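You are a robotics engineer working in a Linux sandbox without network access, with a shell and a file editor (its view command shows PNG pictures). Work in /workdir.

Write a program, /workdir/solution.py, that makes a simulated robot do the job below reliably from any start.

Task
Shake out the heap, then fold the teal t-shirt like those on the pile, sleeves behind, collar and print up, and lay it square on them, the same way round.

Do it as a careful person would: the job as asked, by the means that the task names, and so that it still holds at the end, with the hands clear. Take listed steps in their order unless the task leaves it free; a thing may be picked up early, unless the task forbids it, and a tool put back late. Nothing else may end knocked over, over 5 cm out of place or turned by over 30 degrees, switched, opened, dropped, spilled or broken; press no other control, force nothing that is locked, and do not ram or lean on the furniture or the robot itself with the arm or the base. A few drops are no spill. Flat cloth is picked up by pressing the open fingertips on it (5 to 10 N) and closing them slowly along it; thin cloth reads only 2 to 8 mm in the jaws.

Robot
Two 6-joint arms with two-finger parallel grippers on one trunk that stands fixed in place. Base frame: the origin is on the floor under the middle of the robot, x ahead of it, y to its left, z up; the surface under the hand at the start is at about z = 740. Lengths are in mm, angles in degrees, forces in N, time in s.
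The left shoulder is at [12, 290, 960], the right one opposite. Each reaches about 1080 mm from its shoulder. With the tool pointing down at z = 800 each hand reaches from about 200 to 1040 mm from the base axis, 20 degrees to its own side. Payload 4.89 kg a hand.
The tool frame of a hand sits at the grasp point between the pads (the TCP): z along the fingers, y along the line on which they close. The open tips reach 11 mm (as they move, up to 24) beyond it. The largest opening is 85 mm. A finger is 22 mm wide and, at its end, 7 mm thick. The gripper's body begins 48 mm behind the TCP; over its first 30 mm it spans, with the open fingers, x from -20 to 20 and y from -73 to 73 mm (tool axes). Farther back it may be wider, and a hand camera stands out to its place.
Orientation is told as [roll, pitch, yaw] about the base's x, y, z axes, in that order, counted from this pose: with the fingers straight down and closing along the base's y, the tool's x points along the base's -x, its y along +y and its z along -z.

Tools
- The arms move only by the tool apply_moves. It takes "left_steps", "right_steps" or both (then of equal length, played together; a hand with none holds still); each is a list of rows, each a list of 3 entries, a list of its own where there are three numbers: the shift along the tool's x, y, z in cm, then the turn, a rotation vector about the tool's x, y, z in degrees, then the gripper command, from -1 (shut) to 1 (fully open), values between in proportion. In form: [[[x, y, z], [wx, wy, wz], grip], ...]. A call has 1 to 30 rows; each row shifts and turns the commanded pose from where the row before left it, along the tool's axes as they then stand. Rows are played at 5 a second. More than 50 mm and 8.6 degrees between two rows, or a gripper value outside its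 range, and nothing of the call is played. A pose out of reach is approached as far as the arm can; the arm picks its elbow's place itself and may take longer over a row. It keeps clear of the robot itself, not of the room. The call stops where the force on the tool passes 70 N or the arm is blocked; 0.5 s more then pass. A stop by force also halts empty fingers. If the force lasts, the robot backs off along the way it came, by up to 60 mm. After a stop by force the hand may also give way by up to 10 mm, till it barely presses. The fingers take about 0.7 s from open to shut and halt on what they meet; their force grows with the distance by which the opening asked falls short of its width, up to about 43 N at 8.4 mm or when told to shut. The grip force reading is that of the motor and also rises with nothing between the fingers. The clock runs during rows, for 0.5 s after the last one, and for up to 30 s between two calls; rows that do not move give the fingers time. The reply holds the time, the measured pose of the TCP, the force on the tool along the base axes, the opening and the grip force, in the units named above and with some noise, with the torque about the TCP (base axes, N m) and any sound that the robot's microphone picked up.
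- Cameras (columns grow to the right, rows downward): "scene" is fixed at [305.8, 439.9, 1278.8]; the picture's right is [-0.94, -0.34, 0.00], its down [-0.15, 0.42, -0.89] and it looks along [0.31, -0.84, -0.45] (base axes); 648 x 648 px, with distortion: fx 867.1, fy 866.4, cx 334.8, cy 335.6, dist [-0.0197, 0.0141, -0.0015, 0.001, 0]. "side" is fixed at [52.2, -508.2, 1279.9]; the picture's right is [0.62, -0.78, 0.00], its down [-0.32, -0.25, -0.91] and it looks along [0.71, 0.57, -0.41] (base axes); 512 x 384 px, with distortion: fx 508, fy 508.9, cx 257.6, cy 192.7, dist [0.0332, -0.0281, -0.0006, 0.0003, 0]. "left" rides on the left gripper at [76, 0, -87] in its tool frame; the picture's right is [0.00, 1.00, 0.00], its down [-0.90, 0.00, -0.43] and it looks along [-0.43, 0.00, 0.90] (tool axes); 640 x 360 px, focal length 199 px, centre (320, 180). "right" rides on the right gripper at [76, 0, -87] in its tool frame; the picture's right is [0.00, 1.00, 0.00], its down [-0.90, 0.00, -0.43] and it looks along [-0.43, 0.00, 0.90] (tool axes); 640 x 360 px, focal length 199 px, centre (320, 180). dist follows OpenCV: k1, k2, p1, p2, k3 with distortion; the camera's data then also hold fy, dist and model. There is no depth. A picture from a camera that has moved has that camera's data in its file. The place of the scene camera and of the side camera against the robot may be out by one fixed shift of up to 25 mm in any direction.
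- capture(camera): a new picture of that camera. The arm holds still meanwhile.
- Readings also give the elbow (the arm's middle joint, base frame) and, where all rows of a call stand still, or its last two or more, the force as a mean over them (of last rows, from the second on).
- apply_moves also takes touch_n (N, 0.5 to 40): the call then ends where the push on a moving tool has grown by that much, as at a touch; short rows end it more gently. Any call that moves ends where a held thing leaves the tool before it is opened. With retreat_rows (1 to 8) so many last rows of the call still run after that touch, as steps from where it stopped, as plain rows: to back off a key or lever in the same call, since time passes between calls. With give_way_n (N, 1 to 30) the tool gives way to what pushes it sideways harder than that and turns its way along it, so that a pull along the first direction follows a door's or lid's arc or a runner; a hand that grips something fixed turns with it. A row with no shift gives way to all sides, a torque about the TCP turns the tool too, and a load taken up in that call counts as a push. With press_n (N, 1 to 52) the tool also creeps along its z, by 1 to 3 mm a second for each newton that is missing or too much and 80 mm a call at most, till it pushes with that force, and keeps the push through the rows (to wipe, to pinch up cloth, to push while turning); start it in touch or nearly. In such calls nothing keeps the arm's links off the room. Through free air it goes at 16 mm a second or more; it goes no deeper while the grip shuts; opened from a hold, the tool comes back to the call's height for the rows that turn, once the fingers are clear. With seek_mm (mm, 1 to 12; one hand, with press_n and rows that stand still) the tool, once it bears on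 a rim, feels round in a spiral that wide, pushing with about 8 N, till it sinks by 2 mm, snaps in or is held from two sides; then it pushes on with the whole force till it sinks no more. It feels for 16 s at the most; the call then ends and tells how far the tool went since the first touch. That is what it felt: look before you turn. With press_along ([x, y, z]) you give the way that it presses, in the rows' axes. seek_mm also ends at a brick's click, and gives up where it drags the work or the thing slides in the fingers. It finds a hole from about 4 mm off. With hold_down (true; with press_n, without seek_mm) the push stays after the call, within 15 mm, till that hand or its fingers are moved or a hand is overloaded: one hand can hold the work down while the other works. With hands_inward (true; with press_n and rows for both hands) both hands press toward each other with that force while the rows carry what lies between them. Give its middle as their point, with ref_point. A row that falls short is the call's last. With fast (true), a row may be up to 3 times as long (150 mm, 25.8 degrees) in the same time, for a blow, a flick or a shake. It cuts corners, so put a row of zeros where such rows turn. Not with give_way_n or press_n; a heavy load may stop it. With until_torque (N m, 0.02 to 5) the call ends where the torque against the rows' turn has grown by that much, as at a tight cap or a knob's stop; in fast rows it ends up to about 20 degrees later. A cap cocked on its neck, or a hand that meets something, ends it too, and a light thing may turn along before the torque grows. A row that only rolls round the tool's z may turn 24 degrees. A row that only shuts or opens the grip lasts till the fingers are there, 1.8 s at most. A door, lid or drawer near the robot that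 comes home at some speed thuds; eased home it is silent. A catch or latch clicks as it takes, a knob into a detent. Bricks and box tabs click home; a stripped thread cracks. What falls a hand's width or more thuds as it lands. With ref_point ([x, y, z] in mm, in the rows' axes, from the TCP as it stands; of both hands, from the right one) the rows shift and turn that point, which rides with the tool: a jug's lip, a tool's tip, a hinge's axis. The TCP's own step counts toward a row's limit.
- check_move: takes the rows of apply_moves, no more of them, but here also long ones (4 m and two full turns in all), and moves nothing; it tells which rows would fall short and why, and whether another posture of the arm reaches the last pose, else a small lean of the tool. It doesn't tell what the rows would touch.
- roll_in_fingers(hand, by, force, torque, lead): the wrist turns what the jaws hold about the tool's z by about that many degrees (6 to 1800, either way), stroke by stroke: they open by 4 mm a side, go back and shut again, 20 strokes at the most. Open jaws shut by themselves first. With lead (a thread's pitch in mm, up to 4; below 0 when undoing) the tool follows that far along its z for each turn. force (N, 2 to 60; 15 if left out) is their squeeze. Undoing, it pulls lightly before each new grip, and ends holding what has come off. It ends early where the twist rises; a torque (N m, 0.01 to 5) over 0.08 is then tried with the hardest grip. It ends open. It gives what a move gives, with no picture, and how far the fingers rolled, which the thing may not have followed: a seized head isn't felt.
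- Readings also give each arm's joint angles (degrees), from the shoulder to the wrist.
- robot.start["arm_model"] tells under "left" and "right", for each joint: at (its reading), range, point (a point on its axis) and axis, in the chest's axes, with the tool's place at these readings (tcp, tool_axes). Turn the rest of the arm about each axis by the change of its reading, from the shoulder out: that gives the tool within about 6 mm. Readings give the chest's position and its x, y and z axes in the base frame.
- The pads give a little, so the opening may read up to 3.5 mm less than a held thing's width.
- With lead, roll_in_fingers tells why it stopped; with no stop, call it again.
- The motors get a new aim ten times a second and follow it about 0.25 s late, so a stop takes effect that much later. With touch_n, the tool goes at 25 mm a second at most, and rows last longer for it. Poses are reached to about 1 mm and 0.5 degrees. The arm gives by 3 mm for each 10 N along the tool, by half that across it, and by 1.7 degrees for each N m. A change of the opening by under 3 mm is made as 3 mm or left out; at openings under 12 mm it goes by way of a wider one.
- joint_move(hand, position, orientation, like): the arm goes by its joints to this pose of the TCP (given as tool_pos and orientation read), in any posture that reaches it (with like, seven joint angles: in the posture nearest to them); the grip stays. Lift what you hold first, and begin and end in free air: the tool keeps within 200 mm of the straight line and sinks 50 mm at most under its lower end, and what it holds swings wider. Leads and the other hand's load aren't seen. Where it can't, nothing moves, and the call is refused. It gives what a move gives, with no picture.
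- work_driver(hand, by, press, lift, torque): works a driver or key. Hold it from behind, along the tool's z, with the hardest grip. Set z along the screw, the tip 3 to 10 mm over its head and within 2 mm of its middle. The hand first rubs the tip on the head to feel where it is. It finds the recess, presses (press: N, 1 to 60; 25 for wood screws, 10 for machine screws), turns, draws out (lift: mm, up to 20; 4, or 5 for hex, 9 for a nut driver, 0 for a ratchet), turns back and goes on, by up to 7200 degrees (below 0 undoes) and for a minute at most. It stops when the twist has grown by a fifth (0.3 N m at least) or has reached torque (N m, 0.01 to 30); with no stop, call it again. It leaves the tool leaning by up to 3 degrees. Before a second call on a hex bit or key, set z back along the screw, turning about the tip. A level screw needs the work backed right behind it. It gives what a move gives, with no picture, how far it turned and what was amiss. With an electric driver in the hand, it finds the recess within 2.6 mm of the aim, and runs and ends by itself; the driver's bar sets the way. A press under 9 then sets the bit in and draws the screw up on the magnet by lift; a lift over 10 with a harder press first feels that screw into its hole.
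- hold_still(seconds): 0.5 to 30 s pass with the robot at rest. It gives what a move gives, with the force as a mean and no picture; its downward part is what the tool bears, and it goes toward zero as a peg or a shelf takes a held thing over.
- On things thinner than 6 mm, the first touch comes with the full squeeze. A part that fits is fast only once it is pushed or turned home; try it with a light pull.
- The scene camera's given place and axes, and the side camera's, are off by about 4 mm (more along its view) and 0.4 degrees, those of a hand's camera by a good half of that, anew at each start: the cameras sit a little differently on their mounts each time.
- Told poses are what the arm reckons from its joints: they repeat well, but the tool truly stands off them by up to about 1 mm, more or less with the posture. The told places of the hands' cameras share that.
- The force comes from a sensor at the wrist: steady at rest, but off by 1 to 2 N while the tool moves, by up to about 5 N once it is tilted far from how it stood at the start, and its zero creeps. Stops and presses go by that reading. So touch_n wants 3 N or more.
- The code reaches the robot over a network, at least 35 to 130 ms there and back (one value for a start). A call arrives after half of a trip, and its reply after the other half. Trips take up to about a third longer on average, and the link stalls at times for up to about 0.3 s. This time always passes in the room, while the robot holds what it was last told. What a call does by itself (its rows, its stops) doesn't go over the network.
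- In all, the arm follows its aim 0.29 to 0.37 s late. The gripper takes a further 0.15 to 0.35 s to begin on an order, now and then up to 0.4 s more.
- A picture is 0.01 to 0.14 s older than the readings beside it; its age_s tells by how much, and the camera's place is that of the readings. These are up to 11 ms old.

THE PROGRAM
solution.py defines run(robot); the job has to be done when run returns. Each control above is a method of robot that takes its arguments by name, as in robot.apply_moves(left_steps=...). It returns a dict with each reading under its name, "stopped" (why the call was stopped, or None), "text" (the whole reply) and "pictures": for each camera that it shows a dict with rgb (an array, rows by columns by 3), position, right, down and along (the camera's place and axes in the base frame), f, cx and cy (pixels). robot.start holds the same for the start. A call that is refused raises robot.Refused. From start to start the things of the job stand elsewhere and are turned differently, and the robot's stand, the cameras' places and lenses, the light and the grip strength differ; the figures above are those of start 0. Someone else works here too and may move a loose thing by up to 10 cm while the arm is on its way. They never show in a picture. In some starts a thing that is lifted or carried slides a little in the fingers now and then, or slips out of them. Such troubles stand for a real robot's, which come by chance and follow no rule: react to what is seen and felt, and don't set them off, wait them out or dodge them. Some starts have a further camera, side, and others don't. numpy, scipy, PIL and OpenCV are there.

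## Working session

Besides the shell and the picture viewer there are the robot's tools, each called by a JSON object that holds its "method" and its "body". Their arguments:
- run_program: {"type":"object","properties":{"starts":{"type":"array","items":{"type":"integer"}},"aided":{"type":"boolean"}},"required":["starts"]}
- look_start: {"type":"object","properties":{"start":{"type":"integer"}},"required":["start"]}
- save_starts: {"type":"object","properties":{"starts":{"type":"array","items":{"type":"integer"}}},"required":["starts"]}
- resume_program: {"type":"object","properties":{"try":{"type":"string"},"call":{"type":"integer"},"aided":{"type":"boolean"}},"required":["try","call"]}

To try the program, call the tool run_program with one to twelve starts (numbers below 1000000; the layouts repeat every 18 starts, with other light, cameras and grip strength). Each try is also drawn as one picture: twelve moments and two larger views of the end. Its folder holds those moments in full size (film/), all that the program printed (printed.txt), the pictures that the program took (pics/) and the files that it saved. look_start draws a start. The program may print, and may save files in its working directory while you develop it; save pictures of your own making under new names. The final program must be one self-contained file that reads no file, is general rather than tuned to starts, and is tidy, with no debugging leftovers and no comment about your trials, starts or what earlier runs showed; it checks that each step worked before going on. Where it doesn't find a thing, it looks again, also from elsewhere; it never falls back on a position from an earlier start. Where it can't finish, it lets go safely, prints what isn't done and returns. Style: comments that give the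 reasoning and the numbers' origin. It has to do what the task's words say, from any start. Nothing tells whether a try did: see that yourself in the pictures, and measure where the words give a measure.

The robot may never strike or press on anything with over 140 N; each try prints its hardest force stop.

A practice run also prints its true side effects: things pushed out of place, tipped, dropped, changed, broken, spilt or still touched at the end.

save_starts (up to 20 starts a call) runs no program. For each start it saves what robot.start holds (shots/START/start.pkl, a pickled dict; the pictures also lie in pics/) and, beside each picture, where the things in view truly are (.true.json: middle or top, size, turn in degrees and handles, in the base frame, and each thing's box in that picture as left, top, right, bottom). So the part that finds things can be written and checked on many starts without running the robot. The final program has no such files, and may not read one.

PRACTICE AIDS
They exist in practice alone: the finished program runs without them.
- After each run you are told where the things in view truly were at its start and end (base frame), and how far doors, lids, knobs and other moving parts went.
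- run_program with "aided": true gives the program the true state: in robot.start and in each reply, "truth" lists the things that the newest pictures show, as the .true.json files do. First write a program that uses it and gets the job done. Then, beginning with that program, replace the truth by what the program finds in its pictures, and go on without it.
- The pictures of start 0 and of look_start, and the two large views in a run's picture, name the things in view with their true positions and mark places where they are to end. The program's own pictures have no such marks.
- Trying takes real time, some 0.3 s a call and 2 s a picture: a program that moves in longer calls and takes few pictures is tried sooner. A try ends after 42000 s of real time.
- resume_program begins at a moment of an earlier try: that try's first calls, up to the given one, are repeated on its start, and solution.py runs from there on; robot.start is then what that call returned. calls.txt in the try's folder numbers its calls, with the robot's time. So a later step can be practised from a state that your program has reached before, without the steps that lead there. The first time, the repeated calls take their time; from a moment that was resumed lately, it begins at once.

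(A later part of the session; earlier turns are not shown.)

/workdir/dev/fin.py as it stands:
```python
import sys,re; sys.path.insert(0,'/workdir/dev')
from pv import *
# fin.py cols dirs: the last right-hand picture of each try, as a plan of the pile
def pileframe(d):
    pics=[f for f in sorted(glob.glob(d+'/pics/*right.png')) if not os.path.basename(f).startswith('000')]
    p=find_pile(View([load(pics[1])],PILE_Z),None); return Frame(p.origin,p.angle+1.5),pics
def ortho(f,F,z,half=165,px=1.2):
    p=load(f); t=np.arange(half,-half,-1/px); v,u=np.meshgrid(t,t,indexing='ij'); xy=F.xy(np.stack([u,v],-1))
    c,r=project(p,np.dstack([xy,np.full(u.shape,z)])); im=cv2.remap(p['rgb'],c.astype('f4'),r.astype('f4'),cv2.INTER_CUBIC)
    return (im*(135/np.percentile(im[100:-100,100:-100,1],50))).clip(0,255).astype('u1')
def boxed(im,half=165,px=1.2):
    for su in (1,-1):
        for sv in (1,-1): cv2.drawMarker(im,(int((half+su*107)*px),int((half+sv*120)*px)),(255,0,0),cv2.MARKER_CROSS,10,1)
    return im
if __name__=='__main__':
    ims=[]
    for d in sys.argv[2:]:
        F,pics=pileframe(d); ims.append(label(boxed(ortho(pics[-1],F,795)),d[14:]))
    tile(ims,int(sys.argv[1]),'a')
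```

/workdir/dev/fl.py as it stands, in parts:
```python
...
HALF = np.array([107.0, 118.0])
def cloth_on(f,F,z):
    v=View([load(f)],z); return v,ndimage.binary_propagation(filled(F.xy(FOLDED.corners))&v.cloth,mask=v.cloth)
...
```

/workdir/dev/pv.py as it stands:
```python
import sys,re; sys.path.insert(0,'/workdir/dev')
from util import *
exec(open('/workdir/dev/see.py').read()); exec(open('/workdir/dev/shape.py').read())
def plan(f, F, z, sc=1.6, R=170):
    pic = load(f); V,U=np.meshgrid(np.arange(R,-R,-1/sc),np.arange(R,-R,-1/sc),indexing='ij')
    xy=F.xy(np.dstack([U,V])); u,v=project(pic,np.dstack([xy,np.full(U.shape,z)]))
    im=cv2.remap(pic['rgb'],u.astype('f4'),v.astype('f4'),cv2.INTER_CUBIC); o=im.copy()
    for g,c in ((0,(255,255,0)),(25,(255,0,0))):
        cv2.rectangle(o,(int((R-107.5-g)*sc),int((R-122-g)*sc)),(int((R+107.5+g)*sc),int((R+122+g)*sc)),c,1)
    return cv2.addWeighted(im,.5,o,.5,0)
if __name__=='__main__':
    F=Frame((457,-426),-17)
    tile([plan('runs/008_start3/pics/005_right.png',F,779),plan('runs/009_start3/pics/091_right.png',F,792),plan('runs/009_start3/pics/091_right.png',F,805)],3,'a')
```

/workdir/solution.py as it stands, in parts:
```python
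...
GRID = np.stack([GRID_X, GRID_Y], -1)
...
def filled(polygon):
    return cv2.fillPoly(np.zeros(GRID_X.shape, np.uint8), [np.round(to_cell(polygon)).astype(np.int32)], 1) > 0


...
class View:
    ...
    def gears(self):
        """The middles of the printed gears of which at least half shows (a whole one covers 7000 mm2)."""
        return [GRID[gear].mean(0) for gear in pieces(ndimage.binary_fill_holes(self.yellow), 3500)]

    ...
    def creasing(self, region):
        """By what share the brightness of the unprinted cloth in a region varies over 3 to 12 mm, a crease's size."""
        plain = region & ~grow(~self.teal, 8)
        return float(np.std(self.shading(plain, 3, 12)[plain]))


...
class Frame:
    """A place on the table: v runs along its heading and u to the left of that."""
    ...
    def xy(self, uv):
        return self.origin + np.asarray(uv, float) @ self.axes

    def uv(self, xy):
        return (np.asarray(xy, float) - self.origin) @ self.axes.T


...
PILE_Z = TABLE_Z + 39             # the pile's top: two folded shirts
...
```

```bash
cd /workdir && sed -n 640,1066p solution.py
```

```text
            a.move({h: hover(xy + [0, 140 * SIDE[h] * (len(eyes) - 1)], height) for h in eyes}, step=110)
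            view = View([a.picture(h) for h in eyes], level)
            mask = self.shirt_in(view)
            if mask is not None and view.seen[grow(mask, 6)].all():
                break
            xy = self.search_shirt() if mask is None else GRID[mask].mean(0)
        if mask is None:
            raise Trouble('the shirt is out of reach')
        self.print_seen = area(mask & view.yellow)
        return mask

    # ----- handling

    def aside(self, hand):
        """A pose in which an idle hand is out of the other's way, wherever that works on the shirt."""
        return pose((390, self.middle + 450 * SIDE[hand]), 1150, 0, UPRIGHT, OPEN)

    def make_room(self):
        """Leaves the whole table to the right hand."""
        self.arms.move({'left': pose((400, max(540, self.middle + 450)), 1120, 0, UPRIGHT, OPEN)}, step=100)

    def let_go(self, hands=HANDS, opening=30):
        """Opens only so far that the fingers don't push the cloth apart, and lifts them off it."""
        a = self.arms
        a.move({h: pose(opening=opening) for h in hands}, {h: pose(z=a.tip(h)[2] + 60) for h in hands}, step=35)

    def check_hold(self, hands=HANDS):
        if not all(self.arms.holds(h) for h in hands):
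            raise Trouble('the cloth has left the fingers')

    def grasp(self, spots, inward, opening, **options):
        """Pinches, and again farther inward if a hand holds less than 2 mm. Returns how much farther that was."""
        a = self.arms
        for deeper in (0, 6, 12):
            shifted = {h: (xy + deeper * inward[h], *how) for h, (xy, *how) in spots.items()}
            a.pinch(shifted, opening + deeper, **options)
            if all(a.holds(h, 1.95) for h in spots):
                return deeper
            self.let_go(list(spots))
        raise Trouble('the fingers closed on nothing')

    def shake(self, hands, stroke):
        """Two quick strokes there and back, and a pause in which the cloth swings out."""
        a = self.arms
        strokes = [{h: pose(a.tip(h)[:2] + out * np.array(stroke[:2]), a.tip(h)[2] + out * stroke[2]) for h in hands}
                   for out in (1, 0, 1, 0)]
        a.move(*strokes, {'rows': 2}, step=140)
        self.check_hold(hands)

    def pair(self):
        """A function that gives legs for both hands, which keep the cloth between them as taut and as untwisted as
        it was taken. more pulls them apart; lean tips the left hand away from the right one.
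        """
        a = self.arms
        line = a.tip('left')[:2] - a.tip('right')[:2]
        yaws = {h: a.aim[h][3] + 90 - heading(line) for h in HANDS}

        def at(xy, z, angle=0.0, more=0.0, lean=0.0):
            half = (np.linalg.norm(line) + more) / 2 * unit(angle + 90)
            tilts = {'left': lean * unit(angle - 90), 'right': UPRIGHT}
            # A wrist rolls 175 degrees each way, of which the arm's own heading takes up to 40.
            return {h: pose(xy + SIDE[h] * half, z, np.clip(yaws[h] + angle, -135, 135), tilts[h]) for h in HANDS}
        return at

    def put_down(self):
        """After a mishap: lays whatever the hands still hold on the work place, and takes them clear."""
        a = self.arms
        full = [h for h in HANDS if a.holds(h)]
        empty = [h for h in HANDS if h not in full]
        if empty:
            self.let_go(empty)
        if full:
            a.move({h: pose(z=max(a.tip(h)[2], 950)) for h in HANDS}, {h: self.aside(h) for h in empty}, step=80)
            centre = np.mean([a.tip(h)[:2] for h in full], axis=0)
            a.move(*[{h: pose(a.tip(h)[:2] - centre + (self.near + x, self.middle), z, tilt=UPRIGHT) for h in full}
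                     for x, z in ((400, 1150), (150, TABLE_Z + 35))], step=60)
            self.let_go(full)
        a.move({h: pose(z=max(a.tip(h)[2], 950)) for h in HANDS}, step=80)

    # ----- shaking out

    def shake_and_lay_inward(self, length):
        """Lifts the shirt till it hangs so long between the hands, shakes it and lays it with its low end far.

        The hands lay it down by coming in as fast as they sink.
        """
        a, at, near, y = self.arms, self.pair(), self.near, self.middle
        a.move({h: pose(z=a.tip(h)[2] + 100) for h in HANDS}, at((near + 380, y), TABLE_Z + length + 20, more=5),
               step=80)
        self.shake(HANDS, (100, 0, 0))
        a.move(at((near + 80 + length, y), TABLE_Z + length - 5, more=5), {'rows': 2},
               at((near + 130, y), TABLE_Z + 45, more=5), at((near + 70, y), TABLE_Z + 15, more=5), step=60)
        self.check_hold()
        self.let_go()

    def open_out(self, spot, outward):
        """Hangs the shirt by one end, and then by that and the end that hung lowest.

        From a sleeve that gives the other sleeve or a corner of the hem. The body hangs open between the hands, and
        its hem or its shoulders come to lie free. The lowest end is found and taken by drawing the hanging shirt out
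        into a strip on the table.
        """
        a = self.arms
        self.make_room()
        self.grasp({'right': (spot, outward + 90)}, {'right': -unit(outward)}, 55, top=TABLE_Z + 6, over=144)
        # The shirt hangs some 530 mm long. The strip runs aslant, so that each hand has one end in easy reach.
        start, way = np.array([self.near + 20, min(self.middle + 120, 200)]), unit(-25)
        a.move({'right': pose(z=950)}, {'right': pose(start + [60, -20], TABLE_Z + 550, 60, UPRIGHT)}, step=80)
        self.shake(['right'], (0, 0, -100))
        a.move({'right': pose(start, TABLE_Z + 540)}, {'rows': 2}, {'right': pose(start + 530 * way, TABLE_Z + 30)},
               step=60)
        self.check_hold(['right'])

        a.move({'left': hover(start + 130 * way, 1130)}, step=110)
        mask = self.shirt_in(View([a.picture('left')]))
        if mask is None:
            raise Trouble('the shirt is not where it was laid')
        held, cloth = a.tip('right')[:2], GRID[mask]
        away = np.linalg.norm(cloth - held, axis=1)
        end = cloth[away > away.max() - 30].mean(0)
        if away.max() < 280:      # no longer than a heap
            raise Trouble('the shirt has not come apart')
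        self.grasp({'left': (end, heading(end - held) + 90)}, {'left': unit(heading(held - end))}, 55, top=TABLE_Z + 6)
        self.shake_and_lay_inward(350)                # from the sleeves to the hem

    def take_edge(self, mask, edge, half, inset):
        """Pinches the shirt at half to each side of a frame that heads out of it, and inset behind that frame."""
        # Closing along the edge makes a pleat that runs down the shirt, which doesn't turn the edge over. Beyond
        # 40 degrees one hand would have to turn right round, to keep its camera from the other.
        closing = 90 + np.clip(edge.angle, -40, 40)
        self.grasp({h: (onto_cloth(mask, edge.xy((s * half, -inset))), closing) for h, s in SIDE.items()},
                   {h: -unit(edge.angle + 35 * s) for h, s in SIDE.items()}, 45)

    def hang_by_shoulders(self, mask, shirt):
        self.take_edge(mask, Frame(shirt.origin, wrap(shirt.angle + 180)), 135, 62)
        self.shake_and_lay_inward(430)                # from the shoulders to the hem

    def hang_by_hem(self, mask, hem, half):
        """Hangs the shirt by the corners of its hem, shakes it and lays it away from the robot."""
        a, y = self.arms, self.middle
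        self.take_edge(mask, hem, half - 13, 15)
        # The shirt is 481 mm long, and its low end swings after the hands. So they start short of the work place,
        # and end 20 mm beyond where it would just lie flat: that pull draws the wrinkles out.
        at = self.pair()
        start, end = max(self.near - 50, 340), self.near + 485
        here = (a.tip('left')[0] + a.tip('right')[0]) / 2
        a.move({h: pose(z=TABLE_Z + 60) for h in HANDS}, at(((here + start) / 2 + 60, y), TABLE_Z + 260),
               at((start + 30, y), TABLE_Z + 550), step=80)
        self.shake(HANDS, (100, 0, 0))
        a.move(at((start, y), TABLE_Z + 495), {'rows': 4}, step=60)
        a.move(at((end - 40, y), TABLE_Z + 35), at((end, y), TABLE_Z + 9), step=60)
        self.check_hold()
        # The opening fingers move outward on the cloth, which spreads the pleats that they held.
        a.move({h: pose(z=TABLE_Z + 3) for h in HANDS}, {'rows': 2})
        spreading = [{h: pose(a.aim[h][:2] + [0, out * SIDE[h]], opening=opening) for h in HANDS}
                     for out, opening in ((0, 20), (10, 40), (20, 40))]
        a.move(*spreading, {'rows': 2}, {h: pose(z=TABLE_Z + 65) for h in HANDS}, step=35)

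    def spread(self, xy):
        """Looks and hangs the shirt by turns till it lies flat, print down, collar near. Returns its frame and mask."""
        # A heap is high, so it is looked at from right above, by the hand that then takes it.
        shoulder = self.arms.base['right']
        self.make_room()
        self.open_out(*loose_end(self.see_shirt(xy, 1030, ['right'], TABLE_Z + 4), shoulder))
        last = before_last = None         # what it has just been hung by
        for _ in range(14):
            mask = self.see_shirt((self.near + 260, self.middle))
            shirt, hem = Fit(mask, TEE), far_hem(mask)
            # Only collar and shoulders tell the heading for sure. With the sleeves' tips turned in, the flat shirt
            # covers 90 % of its pattern. Doubled over, it covers less than 75 % and may hide nearly all its print.
            turn, cover = abs(shirt.angle), area(mask) / TEE.area
            known = cover > 0.4 and np.mean(shirt.shares('collar')) * shirt.shares('shoulder')[0] > 0.3
            collar_far, single = known and turn > 115, known and cover > 0.75
            flat = known and cover > 0.86 and shirt.shares('hem')[0] > 0.4 and shirt.spill < 0.05
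            print_up = self.print_seen > (1500 if single else 40)
            if flat and last == 'hem' and turn < 20 and not print_up:
                return shirt, mask
            hem_in_vain, before_last = last == before_last == 'hem', last
            if collar_far and (print_up or last == 'sleeve'):
                self.hang_by_shoulders(mask, shirt)
                last = 'shoulders'
            elif collar_far or single and (print_up or turn > 45 or hem_in_vain):
                # Hanging it by the far edge would end with the print up, or doesn't help. It is opened out anew
                # from the sleeve that belongs in the right hand.
                s = 1 if print_up else -1
                self.open_out(onto_cloth(mask, shirt.xy((s * 255, 135))), shirt.angle + s * 80)
                last = 'sleeve'
            elif hem and not hem_in_vain:
                self.hang_by_hem(mask, *hem)
                last = 'hem'
            else:
                # An end that was held may be two, pinched together. The one that hung lowest is single.
                self.open_out(*loose_end(mask, shoulder, within=50))
                last = 'end'
        raise Trouble('the shirt does not come to lie flat')

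    # ----- folding

    def turn_over(self, landings, way, rise):
        """Carries the pinched edge along an arch to where each hand lands, and lets go.

        The arch is flatter than a half circle by the factor rise, so the flap never pulls at what lies flat. The
        hands lean into the turn, and leave by brushing on along the way: both tip the pinched margin forward.
        """
        a = self.arms
        legs = []
        for angle in np.linspace(0, np.pi, 8)[1:]:
            part, leg = (1 - np.cos(angle)) / 2, {}
            for h, to in landings.items():
                xy, z, tilt = a.aim[h][:2], max(a.aim[h][2], TABLE_Z + 4), a.aim[h][4:6]
                arch = rise * np.linalg.norm(to.xy - xy) / 2 * np.sin(angle)
                leg[h] = pose(xy + part * (to.xy - xy), z + part * (TABLE_Z + to.height - z) + arch,
                              tilt=tilt - angle / np.pi * (to.lean + tilt @ way) * way)
            legs.append(leg)
        a.move(*legs, step=70)
        self.check_hold(landings)
        brushed = {h: pose(to.xy + to.brush * way, TABLE_Z + to.height + 4) for h, to in landings.items()}
        a.move({h: pose(opening=30) for h in landings}, {'rows': 2}, {'step': 20, **brushed}, {'rows': 1},
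               {h: pose(brushed[h][:2] + 20 * way, TABLE_Z + 90) for h in landings})

    def fold_side(self, shirt, mask, s, lines):
        """Folds in the side s (1 or -1); lines holds the u of the fold at the sleeve and at the hem.

        Whatever still stands out afterwards is folded again. Returns the new mask.
        """
        a, way = self.arms, -s * shirt.axes[0]
        hands = dict(zip(('hem', 'sleeve'), HANDS[::s]))      # the hand of that side takes the far end
        opening = 32.0            # a small pinch leaves a small margin that could be turned back
        for tries_left in (3, 2, 1, 0):
            outline = Outline(mask, shirt)
            rows = {'sleeve': ROW['sleeve'], 'hem': outline.end(1, outline.side(s, 400) - s * 50) - 22}
            edges = {part: outline.side(s, v) for part, v in rows.items()}
            out = [part for part in rows if s * (edges[part] - lines[part]) > 28]       # less can't be pinched
            if not out:
                return mask
            if not tries_left:
                break
            landings = {}
            for part in out:
                h = hands[part]
                spot = shirt.xy((edges[part] - s * (opening / 2 - 2), rows[part]))      # both tips just on the cloth
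                if not landings:
                    a.move({k: pose(spot + 100 * way, 950) if k == h else self.aside(k) for k in HANDS}, step=110)
                else:
                    # The sleeve's hand has crossed over. It draws back and leans away to let the other arm pass.
                    first = hands['sleeve']
                    a.move({first: pose(shirt.xy((s * 180, rows['sleeve'])), TABLE_Z + 45)},
                           {first: pose(shirt.xy((s * 165, rows['sleeve'])), tilt=-35 * way)})
                    a.move({h: pose(spot, 950, 0, UPRIGHT)}, step=110)
                deeper = self.grasp({h: (spot, shirt.angle + 90)}, {h: way}, opening)
                # The cloth leaves the pinch where the inner tip was set, and that point is mirrored in the fold.
                # The closing fingers have drawn the shirt toward them by about a third of their opening.
                inner = edges[part] - s * (opening - 2 + 1.5 * deeper)
                xy = shirt.xy((2 * (lines[part] + s * 0.3 * opening) - inner, rows[part]))
                # The sleeve is the thicker part. At the hem a longer brush would push the other flap back.
                landings[h] = Landing(xy, 27, 35, 40) if part == 'sleeve' else Landing(xy, 17, 20, 22)
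            self.turn_over(landings, way, rise=0.75)
            mask = self.see_shirt(shirt.xy((0, 240)))
        raise Trouble('a side does not stay folded')

    def fold_sides(self, shirt, mask):
        """Folds the flat shirt into a strip and returns that strip's frame and mask."""
        outline = Outline(mask, shirt)
        centre = (outline.side_line(1, 250, 440) + outline.side_line(-1, 250, 440)) / 2
        # The body may lie a little askew under the collar, so at the sleeves it is the collar that sets the middle.
        mask = self.fold_side(shirt, mask, 1, {'sleeve': outline.collar() + WIDTH['sleeve'] / 2,
                                               'hem': centre(ROW['hem']) + WIDTH['hem'] / 2})
        # The second fold is measured from the first as that came out, so their errors don't add up in the width.
        first = Outline(mask, shirt).side_line(1, 70, 450)
        mask = self.fold_side(shirt, mask, -1, {part: first(v) - WIDTH[part] for part, v in ROW.items()})
        outline = Outline(mask, shirt)
        left, right = outline.side_line(1, 70, 450), outline.side_line(-1, 70, 450)
        if not (185 < (left - right)(ROW['sleeve']) < 232 and 120 < (left - right)(ROW['hem']) < 205):
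            raise Trouble('the strip is not as wide as the pile')
        centre = (left + right) / 2
        return Frame(shirt.xy((centre(0), 0)), shirt.angle + heading((1, centre.deriv()(0)))), mask

    def fold_half(self, strip, mask):
        """Brings the hem to the collar. The pinches lie near the strip's edges, where they also take the flaps."""
        outline, way, opening = Outline(mask, strip), -strip.axes[1], 40
        collar = min(outline.end(-1, u) for u in (55, -55))
        spots, landings = {}, {}
        for h, s in SIDE.items():
            hem = outline.end(1, 55 * s)
            # Side by side the hands need 110 mm between their tips, and a lean of 6 degrees to part their wrists.
            u = s * max(58, s * outline.side(s, hem - 28) - 20)
            tilt = self.arms.stance(h, strip.xy((u, hem - 10)), strip.angle, 6)[1]
            lean = np.hypot(*tilt)
            # One tip is set beside the hem: so short a margin springs straight when let go, a longer one stays
            # doubled. A leaning finger takes the cloth only with a corner, 8 mm from its middle, and needs more.
            bite, corner = 24 + lean / 3, tilt * 8 / max(lean, 20)
            spots[h] = strip.xy((u, hem - bite + opening / 2)) + corner, strip.angle, 6
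            # The two leans together must leave the camera above the table.
            landings[h] = Landing(strip.xy((u, collar + bite + 3)) + corner, 26, 50 - lean / 3, 30)
        deeper = self.grasp(spots, dict.fromkeys(HANDS, way), opening, top=TABLE_Z + 8)
        self.turn_over({h: to._replace(xy=to.xy - 1.5 * deeper * way) for h, to in landings.items()}, way, rise=0.7)

    def find_fold(self, strip):
        """Checks the packet and returns the frame of its fold: in the middle of that edge, heading out of it."""
        mask = self.see_shirt(strip.xy((0, 200)), 1130, level=TABLE_Z + 15)
        outline = Outline(hull(mask), strip)          # the white lettering on the fold leaves notches in the mask
        width, length = np.ptp(outline.uv, axis=0)
        if not (185 < width < 245 and 205 < length < 290 and area(mask) > 0.75 * width * length):
            raise Trouble('the packet is not square')
        ends = [outline.end(1, u) for u in (70, -70)]
        v = np.mean(ends)
        u = (outline.side(1, v - 40) + outline.side(-1, v - 40)) / 2
        return Frame(strip.xy((u, v)), strip.angle + heading((140, ends[1] - ends[0])))

    # ----- stacking

    def lift_by_fold(self, fold, floor):
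        """Takes the packet by both ends of its fold, one tip beside it and one on it, and lifts it till it hangs."""
        # The fold heads away from the robot on the table. On the pile it heads toward it, and the arms cross.
        s, lean = (1, 0) if floor == TABLE_Z else (-1, 18)
        angle = wrap(fold.angle, 180)
        self.grasp({'left': (fold.xy((75 * s, -8)), angle, lean), 'right': (fold.xy((-75 * s, -8)), angle)},
                   dict.fromkeys(HANDS, -fold.axes[1]), 46, top=floor + 13)
        at = self.pair()
        self.arms.move(at(fold.xy((0, -50)), floor + 110, angle, lean=lean),
                       at(fold.xy((0, -130)), PILE_Z + 275, angle, lean=lean), step=60)
        self.check_hold()
        return at

    def lay_on_pile(self, at):
        """Lays the hanging packet down from the pile's far edge to its near one.

        It hangs some 230 mm long. Its loose ends touch down at the far edge and the hands come in as fast as they
        sink; they end where the fold, as it rolls out of the fingers, just reaches the near edge. They keep the fold
        taut by 5 mm. The left hand leans away, since its arm reaches across the right one; that sets the cloth
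        3 mm to the right.
        """
        a, pile = self.arms, self.pile
        over, *down = (at(pile.xy((3, v)), PILE_Z + height, pile.angle, more=5, lean=lean)
                       for v, height, lean in ((122, 255, 10), (122, 238, 10), (-54, 55, 22), (-89, 26, 22)))
        a.move(over, {'rows': 7}, step=55)            # the pause lets it swing out
        self.check_hold()
        a.move(*down, step=50)
        self.check_hold()
        self.let_go(opening=36)
        a.move({h: pose(a.tip(h)[:2] + [60, 150 * (h == 'left')], 950) for h in HANDS}, step=100)

    def see_stack(self):
        """The plan of the pile's top, and the cloth of the pile with all that lies on it."""
        view = View([self.look_at_pile(self.pile.origin)], PILE_Z + 20)
        on_pile = filled(self.pile.xy(FOLDED.corners))
        return view, ndimage.binary_propagation(on_pile & view.cloth, mask=view.cloth)

    def inspect(self, bare, creasing):
        """Returns where to take the fold of the top shirt, and that shirt's worst flaw as a share of what is allowed.

        Its edges don't show against the shirts under it, so it is judged by its print, which lies 100 mm from the
        fold and up to 160 mm from the collar's tips, and by the cloth outside the bare pile. Its edges and its width
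        may be off by 25 mm, less the 2 mm that a drooping edge hides, its collar by as much, and cloth may stick out
        of it by 15 mm. The brightness of its chest may vary by the share creasing.
        """
        pile = self.pile
        view, cloth = self.see_stack()
        gear = min(view.gears(), key=lambda xy: np.linalg.norm(xy - pile.origin), default=None)
        off, flaw = np.zeros(2), np.inf
        if gear is not None:
            off, outside = pile.uv(gear) - (0, 100 - HALF[1]), pile.uv(GRID[cloth & ~grow(bare, 3)])
            shift = max(*abs(off), (abs(outside) - HALF).max(initial=0))
            too_wide = np.ptp(pile.uv(GRID[cloth])[:, 0]) - 2 * HALF[0]
            # The print may be some mm off the shirt's middle, so that is taken halfway between it and the pile's.
            u, v = (outside - pile.uv(gear) * (0.5, 1)).T
            sticking_out = np.max([abs(u) - HALF[0], v - 160], initial=0)
            chest = filled(Frame(gear, pile.angle).xy([(85, -60), (85, 65), (-85, 65), (-85, -60)]))
            flaw = max(shift / 23, too_wide / 21, sticking_out / 15, abs(neckline(view, pile)) / 25,
                       view.creasing(chest) / creasing)
        # The fingers need the pile under them, so a fold that overhangs is taken at the pile's edge.
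        return Frame(pile.xy(np.clip(off, (-15, 0), (15, 60)) - (0, HALF[1])), pile.angle + 180), flaw

    def stack(self, strip):
        """Lays the packet on the pile. If it doesn't lie neatly it is laid once more, which smooths and centres it."""
        self.locate_pile(self.pile.origin)            # it may have been moved meanwhile
        bare = self.see_stack()[1]
        fold = self.find_fold(strip)
        self.carried = True
        # On a smooth chest the brightness varies by 2 to 3.5 %, by the light, and on a creased one by over 4.5 %.
        # The soft waves between are worth a second lay, but not unfolding the shirt.
        for floor, creasing in ((TABLE_Z, 0.035), (PILE_Z, 0.045)):
            self.lay_on_pile(self.lift_by_fold(fold, floor))
            fold, flaw = self.inspect(bare, creasing)
            if flaw < 1:
                return
        raise Trouble('the shirt does not lie neatly on the pile')

    def fetch_back(self):
        """Returns where the shirt lies after a mishap at the pile. If none of it is beside the pile, it is on top.

        It is then taken off by a light pinch of its top layer, from which it falls open.
        """
        for _ in range(3):
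            mask = self.shirt_in(View(self.overview(), PILE_Z))
            if mask is not None:
                return GRID[mask].mean(0)
            self.make_room()
            self.grasp({'right': (self.pile.xy((0, 30)), 90)}, {'right': unit(180)}, 40, top=PILE_Z + 12)
            self.arms.move({'right': pose(z=PILE_Z + 440)}, step=60)      # till it hangs clear of the pile
            self.put_down()
        return self.search_shirt()

    def do(self):
        """One go at the whole job."""
        strip, mask = self.fold_sides(*self.spread(self.fetch_back() if self.carried else self.survey()))
        self.fold_half(strip, mask)
        self.stack(strip)


def run(robot):
    job = Job(robot)
    for _ in range(4):
        try:
            job.do()
            print('Done: the shirt lies folded on the pile.')
            return
        except Lost as lost:
            print(f'Not done: {lost}.')
            return
        except Trouble as trouble:
            print(f'Mishap: {trouble}.')
            try:
                job.put_down()
            except Trouble as further:
                print(f'Mishap: {further}.')
    print('Not done: the shirt does not lie neatly folded on the pile.')
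```

```bash
cd /workdir && ls runs | sed 's/.*start//' | sort -n | uniq -c | awk '$2>=220{printf "%s(x%s) ",$2,$1}'; echo
cat > dev/endsize.py <<'E'
from fl import *
for d in sys.argv[1:]:
    pile,pics=pileframe(d)
    v,c=cloth_on(pics[-1],pile,PILE_Z+20); uv=pile.uv(GRID[c]); g=v.gears()
    gear=min(g,key=lambda xy:np.linalg.norm(xy-pile.origin)) if g else None
    s='no gear' if gear is None else f"print off {(pile.uv(gear)-(0,100-HALF[1])).round()} crease {100*v.creasing(filled(Frame(gear,pile.angle).xy([(85,-60),(85,65),(-85,65),(-85,-60)]))):.1f}%"
    print(d[5:],'stack outline',np.ptp(uv,axis=0).round(),f'u {uv[:,0].min():.0f}..{uv[:,0].max():.0f} v {uv[:,1].min():.0f}..{uv[:,1].max():.0f}',s)
E
python3 dev/endsize.py runs/034_start*; python3 dev/fin.py 3 runs/034_start234 runs/034_start236 runs/034_start251; ls -t view | head -3; cmp solution.py dev/final_034.py && echo same
```

```text
220(x1) 221(x1) 222(x1) 224(x1) 225(x1) 226(x1) 227(x1) 229(x1) 231(x1) 233(x1) 234(x1) 235(x1) 236(x1) 238(x1) 240(x1) 241(x1) 242(x1) 243(x1) 244(x1) 246(x1) 250(x1) 251(x1) 
034_start234 stack outline [212. 237.] u -95..117 v -122..115 print off [ 11. -12.] crease 2.4%
034_start235 stack outline [206. 237.] u -109..98 v -128..109 print off [ -0. -12.] crease 2.9%
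034_start236 stack outline [197. 231.] u -97..100 v -122..109 print off [ 13. -10.] crease 1.7%
034_start238 stack outline [204. 228.] u -104..100 v -116..112 print off [-1.  3.] crease 1.7%
034_start240 stack outline [215. 236.] u -110..104 v -125..112 print off [ -1. -14.] crease 2.3%
034_start241 stack outline [205. 231.] u -97..108 v -120..110 print off [ 8. -7.] crease 3.3%
034_start242 stack outline [203. 232.] u -101..102 v -119..113 print off [ 6. -5.] crease 1.6%
034_start243 stack outline [198. 235.] u -96..102 v -119..116 print off [5. 0.] crease 2.4%
034_start244 stack outline [207. 231.] u -105..102 v -118..112 print off [3. 0.] crease 2.9%
034_start246 stack outline [205. 231.] u -104..101 v -125..106 print off [-0. -9.] crease 2.5%
034_start250 stack outline [212. 238.] u -103..110 v -124..115 print off [14. -4.] crease 1.5%
034_start251 stack outline [200. 226.] u -100..100 v -122..103 print off [ -7. -12.] crease 2.7%
a.png
b.png
ortho0.png
same
```

View /workdir/view/a.png

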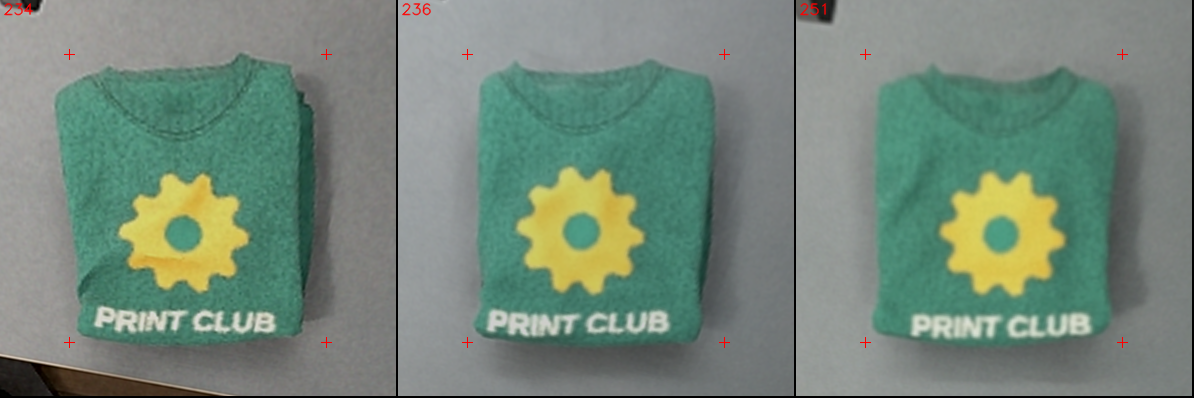

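{"method": "run_program", "body": {"starts": [237,239,245,247,248,249]}}

```text
start 237: the program ran to its end; ended at 141 s after 80 calls; force stops 0; side effects: none; picture: runs/035_start237/film.png
truly, at the start (base frame, mm): teal t-shirt middle [527.0, -72.0, 775.0], its own corners (two of the hem, then the upper outer ends) [[565.0, -124.0, 741.0], [507.0, -86.0, 741.0], [512.0, 34.0, 741.0], [558.0, -39.0, 741.0]], the middle of its top edge [544.0, -51.0, 816.0], 17% lying open; folded teal t-shirt middle [457.0, -426.0, 771.0], turned -107.0 degrees; folded teal t-shirt middle [467.0, -426.0, 750.0], turned -110.0 degrees
truly, at the end (base frame, mm): teal t-shirt middle [459.0, -428.0, 796.0], its own corners (two of the hem, then the upper outer ends) [[573.0, -437.0, 788.0], [533.0, -516.0, 785.0], [467.0, -493.0, 806.0], [506.0, -380.0, 798.0]], the middle of its top edge [577.0, -448.0, 781.0], 26% lying open; folded teal t-shirt middle [457.0, -426.0, 771.0], turned -107.0 degrees; folded teal t-shirt middle [467.0, -426.0, 750.0], turned -110.0 degrees
Done: the shirt lies folded on the pile.

start 239: the program ran to its end; ended at 156 s after 80 calls; force stops 0; side effects: none; picture: runs/035_start239/film.png
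truly, at the start (base frame, mm): teal t-shirt middle [670.0, 117.0, 775.0], its own corners (two of the hem, then the upper outer ends) [[703.0, 61.0, 741.0], [649.0, 104.0, 741.0], [665.0, 223.0, 741.0], [705.0, 147.0, 741.0]], the middle of its top edge [689.0, 136.0, 816.0], 17% lying open; folded teal t-shirt middle [617.0, -282.0, 771.0], turned -91.0 degrees; folded teal t-shirt middle [625.0, -280.0, 750.0], turned -94.0 degrees
truly, at the end (base frame, mm): teal t-shirt middle [611.0, -278.0, 794.0], its own corners (two of the hem, then the upper outer ends) [[722.0, -248.0, 787.0], [719.0, -318.0, 788.0], [652.0, -327.0, 793.0], [658.0, -244.0, 791.0]], the middle of its top edge [733.0, -280.0, 782.0], 27% lying open; folded teal t-shirt middle [617.0, -282.0, 771.0], turned -91.0 degrees; folded teal t-shirt middle [625.0, -280.0, 750.0], turned -94.0 degrees
Done: the shirt lies folded on the pile.

start 245: the program ran to its end; ended at 365 s after 185 calls; force stops 0; side effects: none; picture: runs/035_start245/film.png
truly, at the start (base frame, mm): teal t-shirt middle [569.0, -56.0, 775.0], its own corners (two of the hem, then the upper outer ends) [[600.0, -113.0, 741.0], [547.0, -67.0, 741.0], [566.0, 51.0, 741.0], [604.0, -27.0, 741.0]], the middle of its top edge [589.0, -37.0, 816.0], 17% lying open; folded teal t-shirt middle [478.0, -449.0, 771.0], turned -84.0 degrees; folded teal t-shirt middle [490.0, -440.0, 750.0], turned -86.0 degrees
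truly, at the end (base frame, mm): teal t-shirt middle [466.0, -457.0, 795.0], its own corners (two of the hem, then the upper outer ends) [[574.0, -426.0, 790.0], [569.0, -488.0, 792.0], [489.0, -465.0, 796.0], [503.0, -398.0, 798.0]], the middle of its top edge [592.0, -425.0, 782.0], 29% lying open; folded teal t-shirt middle [478.0, -449.0, 771.0], turned -84.0 degrees; folded teal t-shirt middle [490.0, -440.0, 750.0], turned -86.0 degrees
Mishap: the strip is not as wide as the pile.
Done: the shirt lies folded on the pile.

start 247: the program ran to its end; ended at 661 s after 314 calls; force stops 0; side effects: none; picture: runs/035_start247/film.png
truly, at the start (base frame, mm): teal t-shirt middle [658.0, 4.0, 775.0], its own corners (two of the hem, then the upper outer ends) [[688.0, -53.0, 741.0], [636.0, -7.0, 741.0], [657.0, 111.0, 741.0], [693.0, 33.0, 741.0]], the middle of its top edge [677.0, 23.0, 816.0], 17% lying open; folded teal t-shirt middle [570.0, -289.0, 771.0], turned -74.0 degrees; folded teal t-shirt middle [580.0, -276.0, 750.0], turned -77.0 degrees
truly, at the end (base frame, mm): teal t-shirt middle [556.0, -289.0, 796.0], its own corners (two of the hem, then the upper outer ends) [[641.0, -230.0, 799.0], [660.0, -315.0, 796.0], [584.0, -257.0, 789.0], [604.0, -290.0, 792.0]], the middle of its top edge [680.0, -267.0, 783.0], 27% lying open; folded teal t-shirt middle [570.0, -289.0, 771.0], turned -74.0 degrees; folded teal t-shirt middle [580.0, -276.0, 750.0], turned -77.0 degrees
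Mishap: the shirt does not lie neatly on the pile.
Mishap: the shirt has not come apart.
Done: the shirt lies folded on the pile.

start 248: the program ran to its end; ended at 159 s after 80 calls; force stops 0; side effects: none; picture: runs/035_start248/film.png
truly, at the start (base frame, mm): teal t-shirt middle [616.0, 13.0, 775.0], its own corners (two of the hem, then the upper outer ends) [[646.0, -45.0, 741.0], [594.0, 2.0, 741.0], [617.0, 119.0, 741.0], [652.0, 40.0, 741.0]], the middle of its top edge [636.0, 31.0, 816.0], 17% lying open; folded teal t-shirt middle [486.0, -269.0, 771.0], turned -77.0 degrees; folded teal t-shirt middle [496.0, -256.0, 750.0], turned -80.0 degrees
truly, at the end (base frame, mm): teal t-shirt middle [483.0, -269.0, 795.0], its own corners (two of the hem, then the upper outer ends) [[568.0, -201.0, 785.0], [599.0, -294.0, 787.0], [529.0, -310.0, 790.0], [501.0, -207.0, 803.0]], the middle of its top edge [604.0, -248.0, 779.0], 27% lying open; folded teal t-shirt middle [486.0, -269.0, 771.0], turned -77.0 degrees; folded teal t-shirt middle [496.0, -256.0, 750.0], turned -80.0 degrees
Done: the shirt lies folded on the pile.

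start 249: the program ran to its end; ended at 158 s after 80 calls; force stops 0; side effects: none; picture: runs/035_start249/film.png
truly, at the start (base frame, mm): teal t-shirt middle [529.0, -60.0, 775.0], its own corners (two of the hem, then the upper outer ends) [[560.0, -117.0, 741.0], [507.0, -71.0, 741.0], [526.0, 47.0, 741.0], [564.0, -31.0, 741.0]], the middle of its top edge [548.0, -41.0, 816.0], 17% lying open; folded teal t-shirt middle [422.0, -386.0, 771.0], turned -89.0 degrees; folded teal t-shirt middle [431.0, -382.0, 750.0], turned -91.0 degrees
truly, at the end (base frame, mm): teal t-shirt middle [418.0, -385.0, 797.0], its own corners (two of the hem, then the upper outer ends) [[527.0, -327.0, 786.0], [524.0, -414.0, 783.0], [447.0, -437.0, 797.0], [448.0, -410.0, 799.0]], the middle of its top edge [538.0, -376.0, 782.0], 26% lying open; folded teal t-shirt middle [422.0, -386.0, 771.0], turned -89.0 degrees; folded teal t-shirt middle [431.0, -382.0, 750.0], turned -91.0 degrees
Done: the shirt lies folded on the pile.
```

```bash
cd /workdir && python3 dev/endsize.py runs/035_start*; python3 dev/fl.py runs/035_start*; python3 dev/fin.py 3 runs/035_start*
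```

```text
035_start237 stack outline [201. 235.] u -101..101 v -114..121 print off [10.  2.] crease 1.6%
035_start239 stack outline [207. 230.] u -100..106 v -122..109 print off [ 9. -2.] crease 3.2%
035_start245 stack outline [216. 234.] u -114..102 v -124..110 print off [12.  1.] crease 1.7%
035_start247 stack outline [212. 236.] u -102..111 v -125..111 print off [-6.  1.] crease 2.3%
035_start248 stack outline [210. 231.] u -109..101 v -118..113 print off [-5.  2.] crease 1.5%
035_start249 stack outline [201. 229.] u -95..105 v -117..112 print off [ 3. -5.] crease 1.6%
035_start237 100 off [10.  7.] shift 0.41 out 0.26 crease 0.49 | u 101 -101 v 121 -114 size [201. 235.]  
035_start239 102 off [9. 3.] shift 0.37 out 0.42 crease 1.00 | u 106 -100 v 109 -122 size [207. 230.]  
035_start245 222 off [12.  6.] shift 0.50 out 1.30 crease 0.55 | u 102 -114 v 110 -124 size [216. 234.]  
035_start247 102 off [ 1. 12.] shift 1.12 out 1.83 crease 0.59 | u 135 -104 v 114 -114 size [239. 228.]  
035_start247 113 off [2. 9.] shift 1.25 out 1.98 crease 0.68 | u 138 -126 v 121 -115 size [264. 236.]  
035_start247 362 off [-6.  6.] shift 0.27 out 0.85 crease 0.72 | u 111 -102 v 111 -125 size [212. 236.]  
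035_start248 102 off [-5.  7.] shift 0.27 out 0.47 crease 0.48 | u 101 -109 v 113 -118 size [210. 231.]  
```

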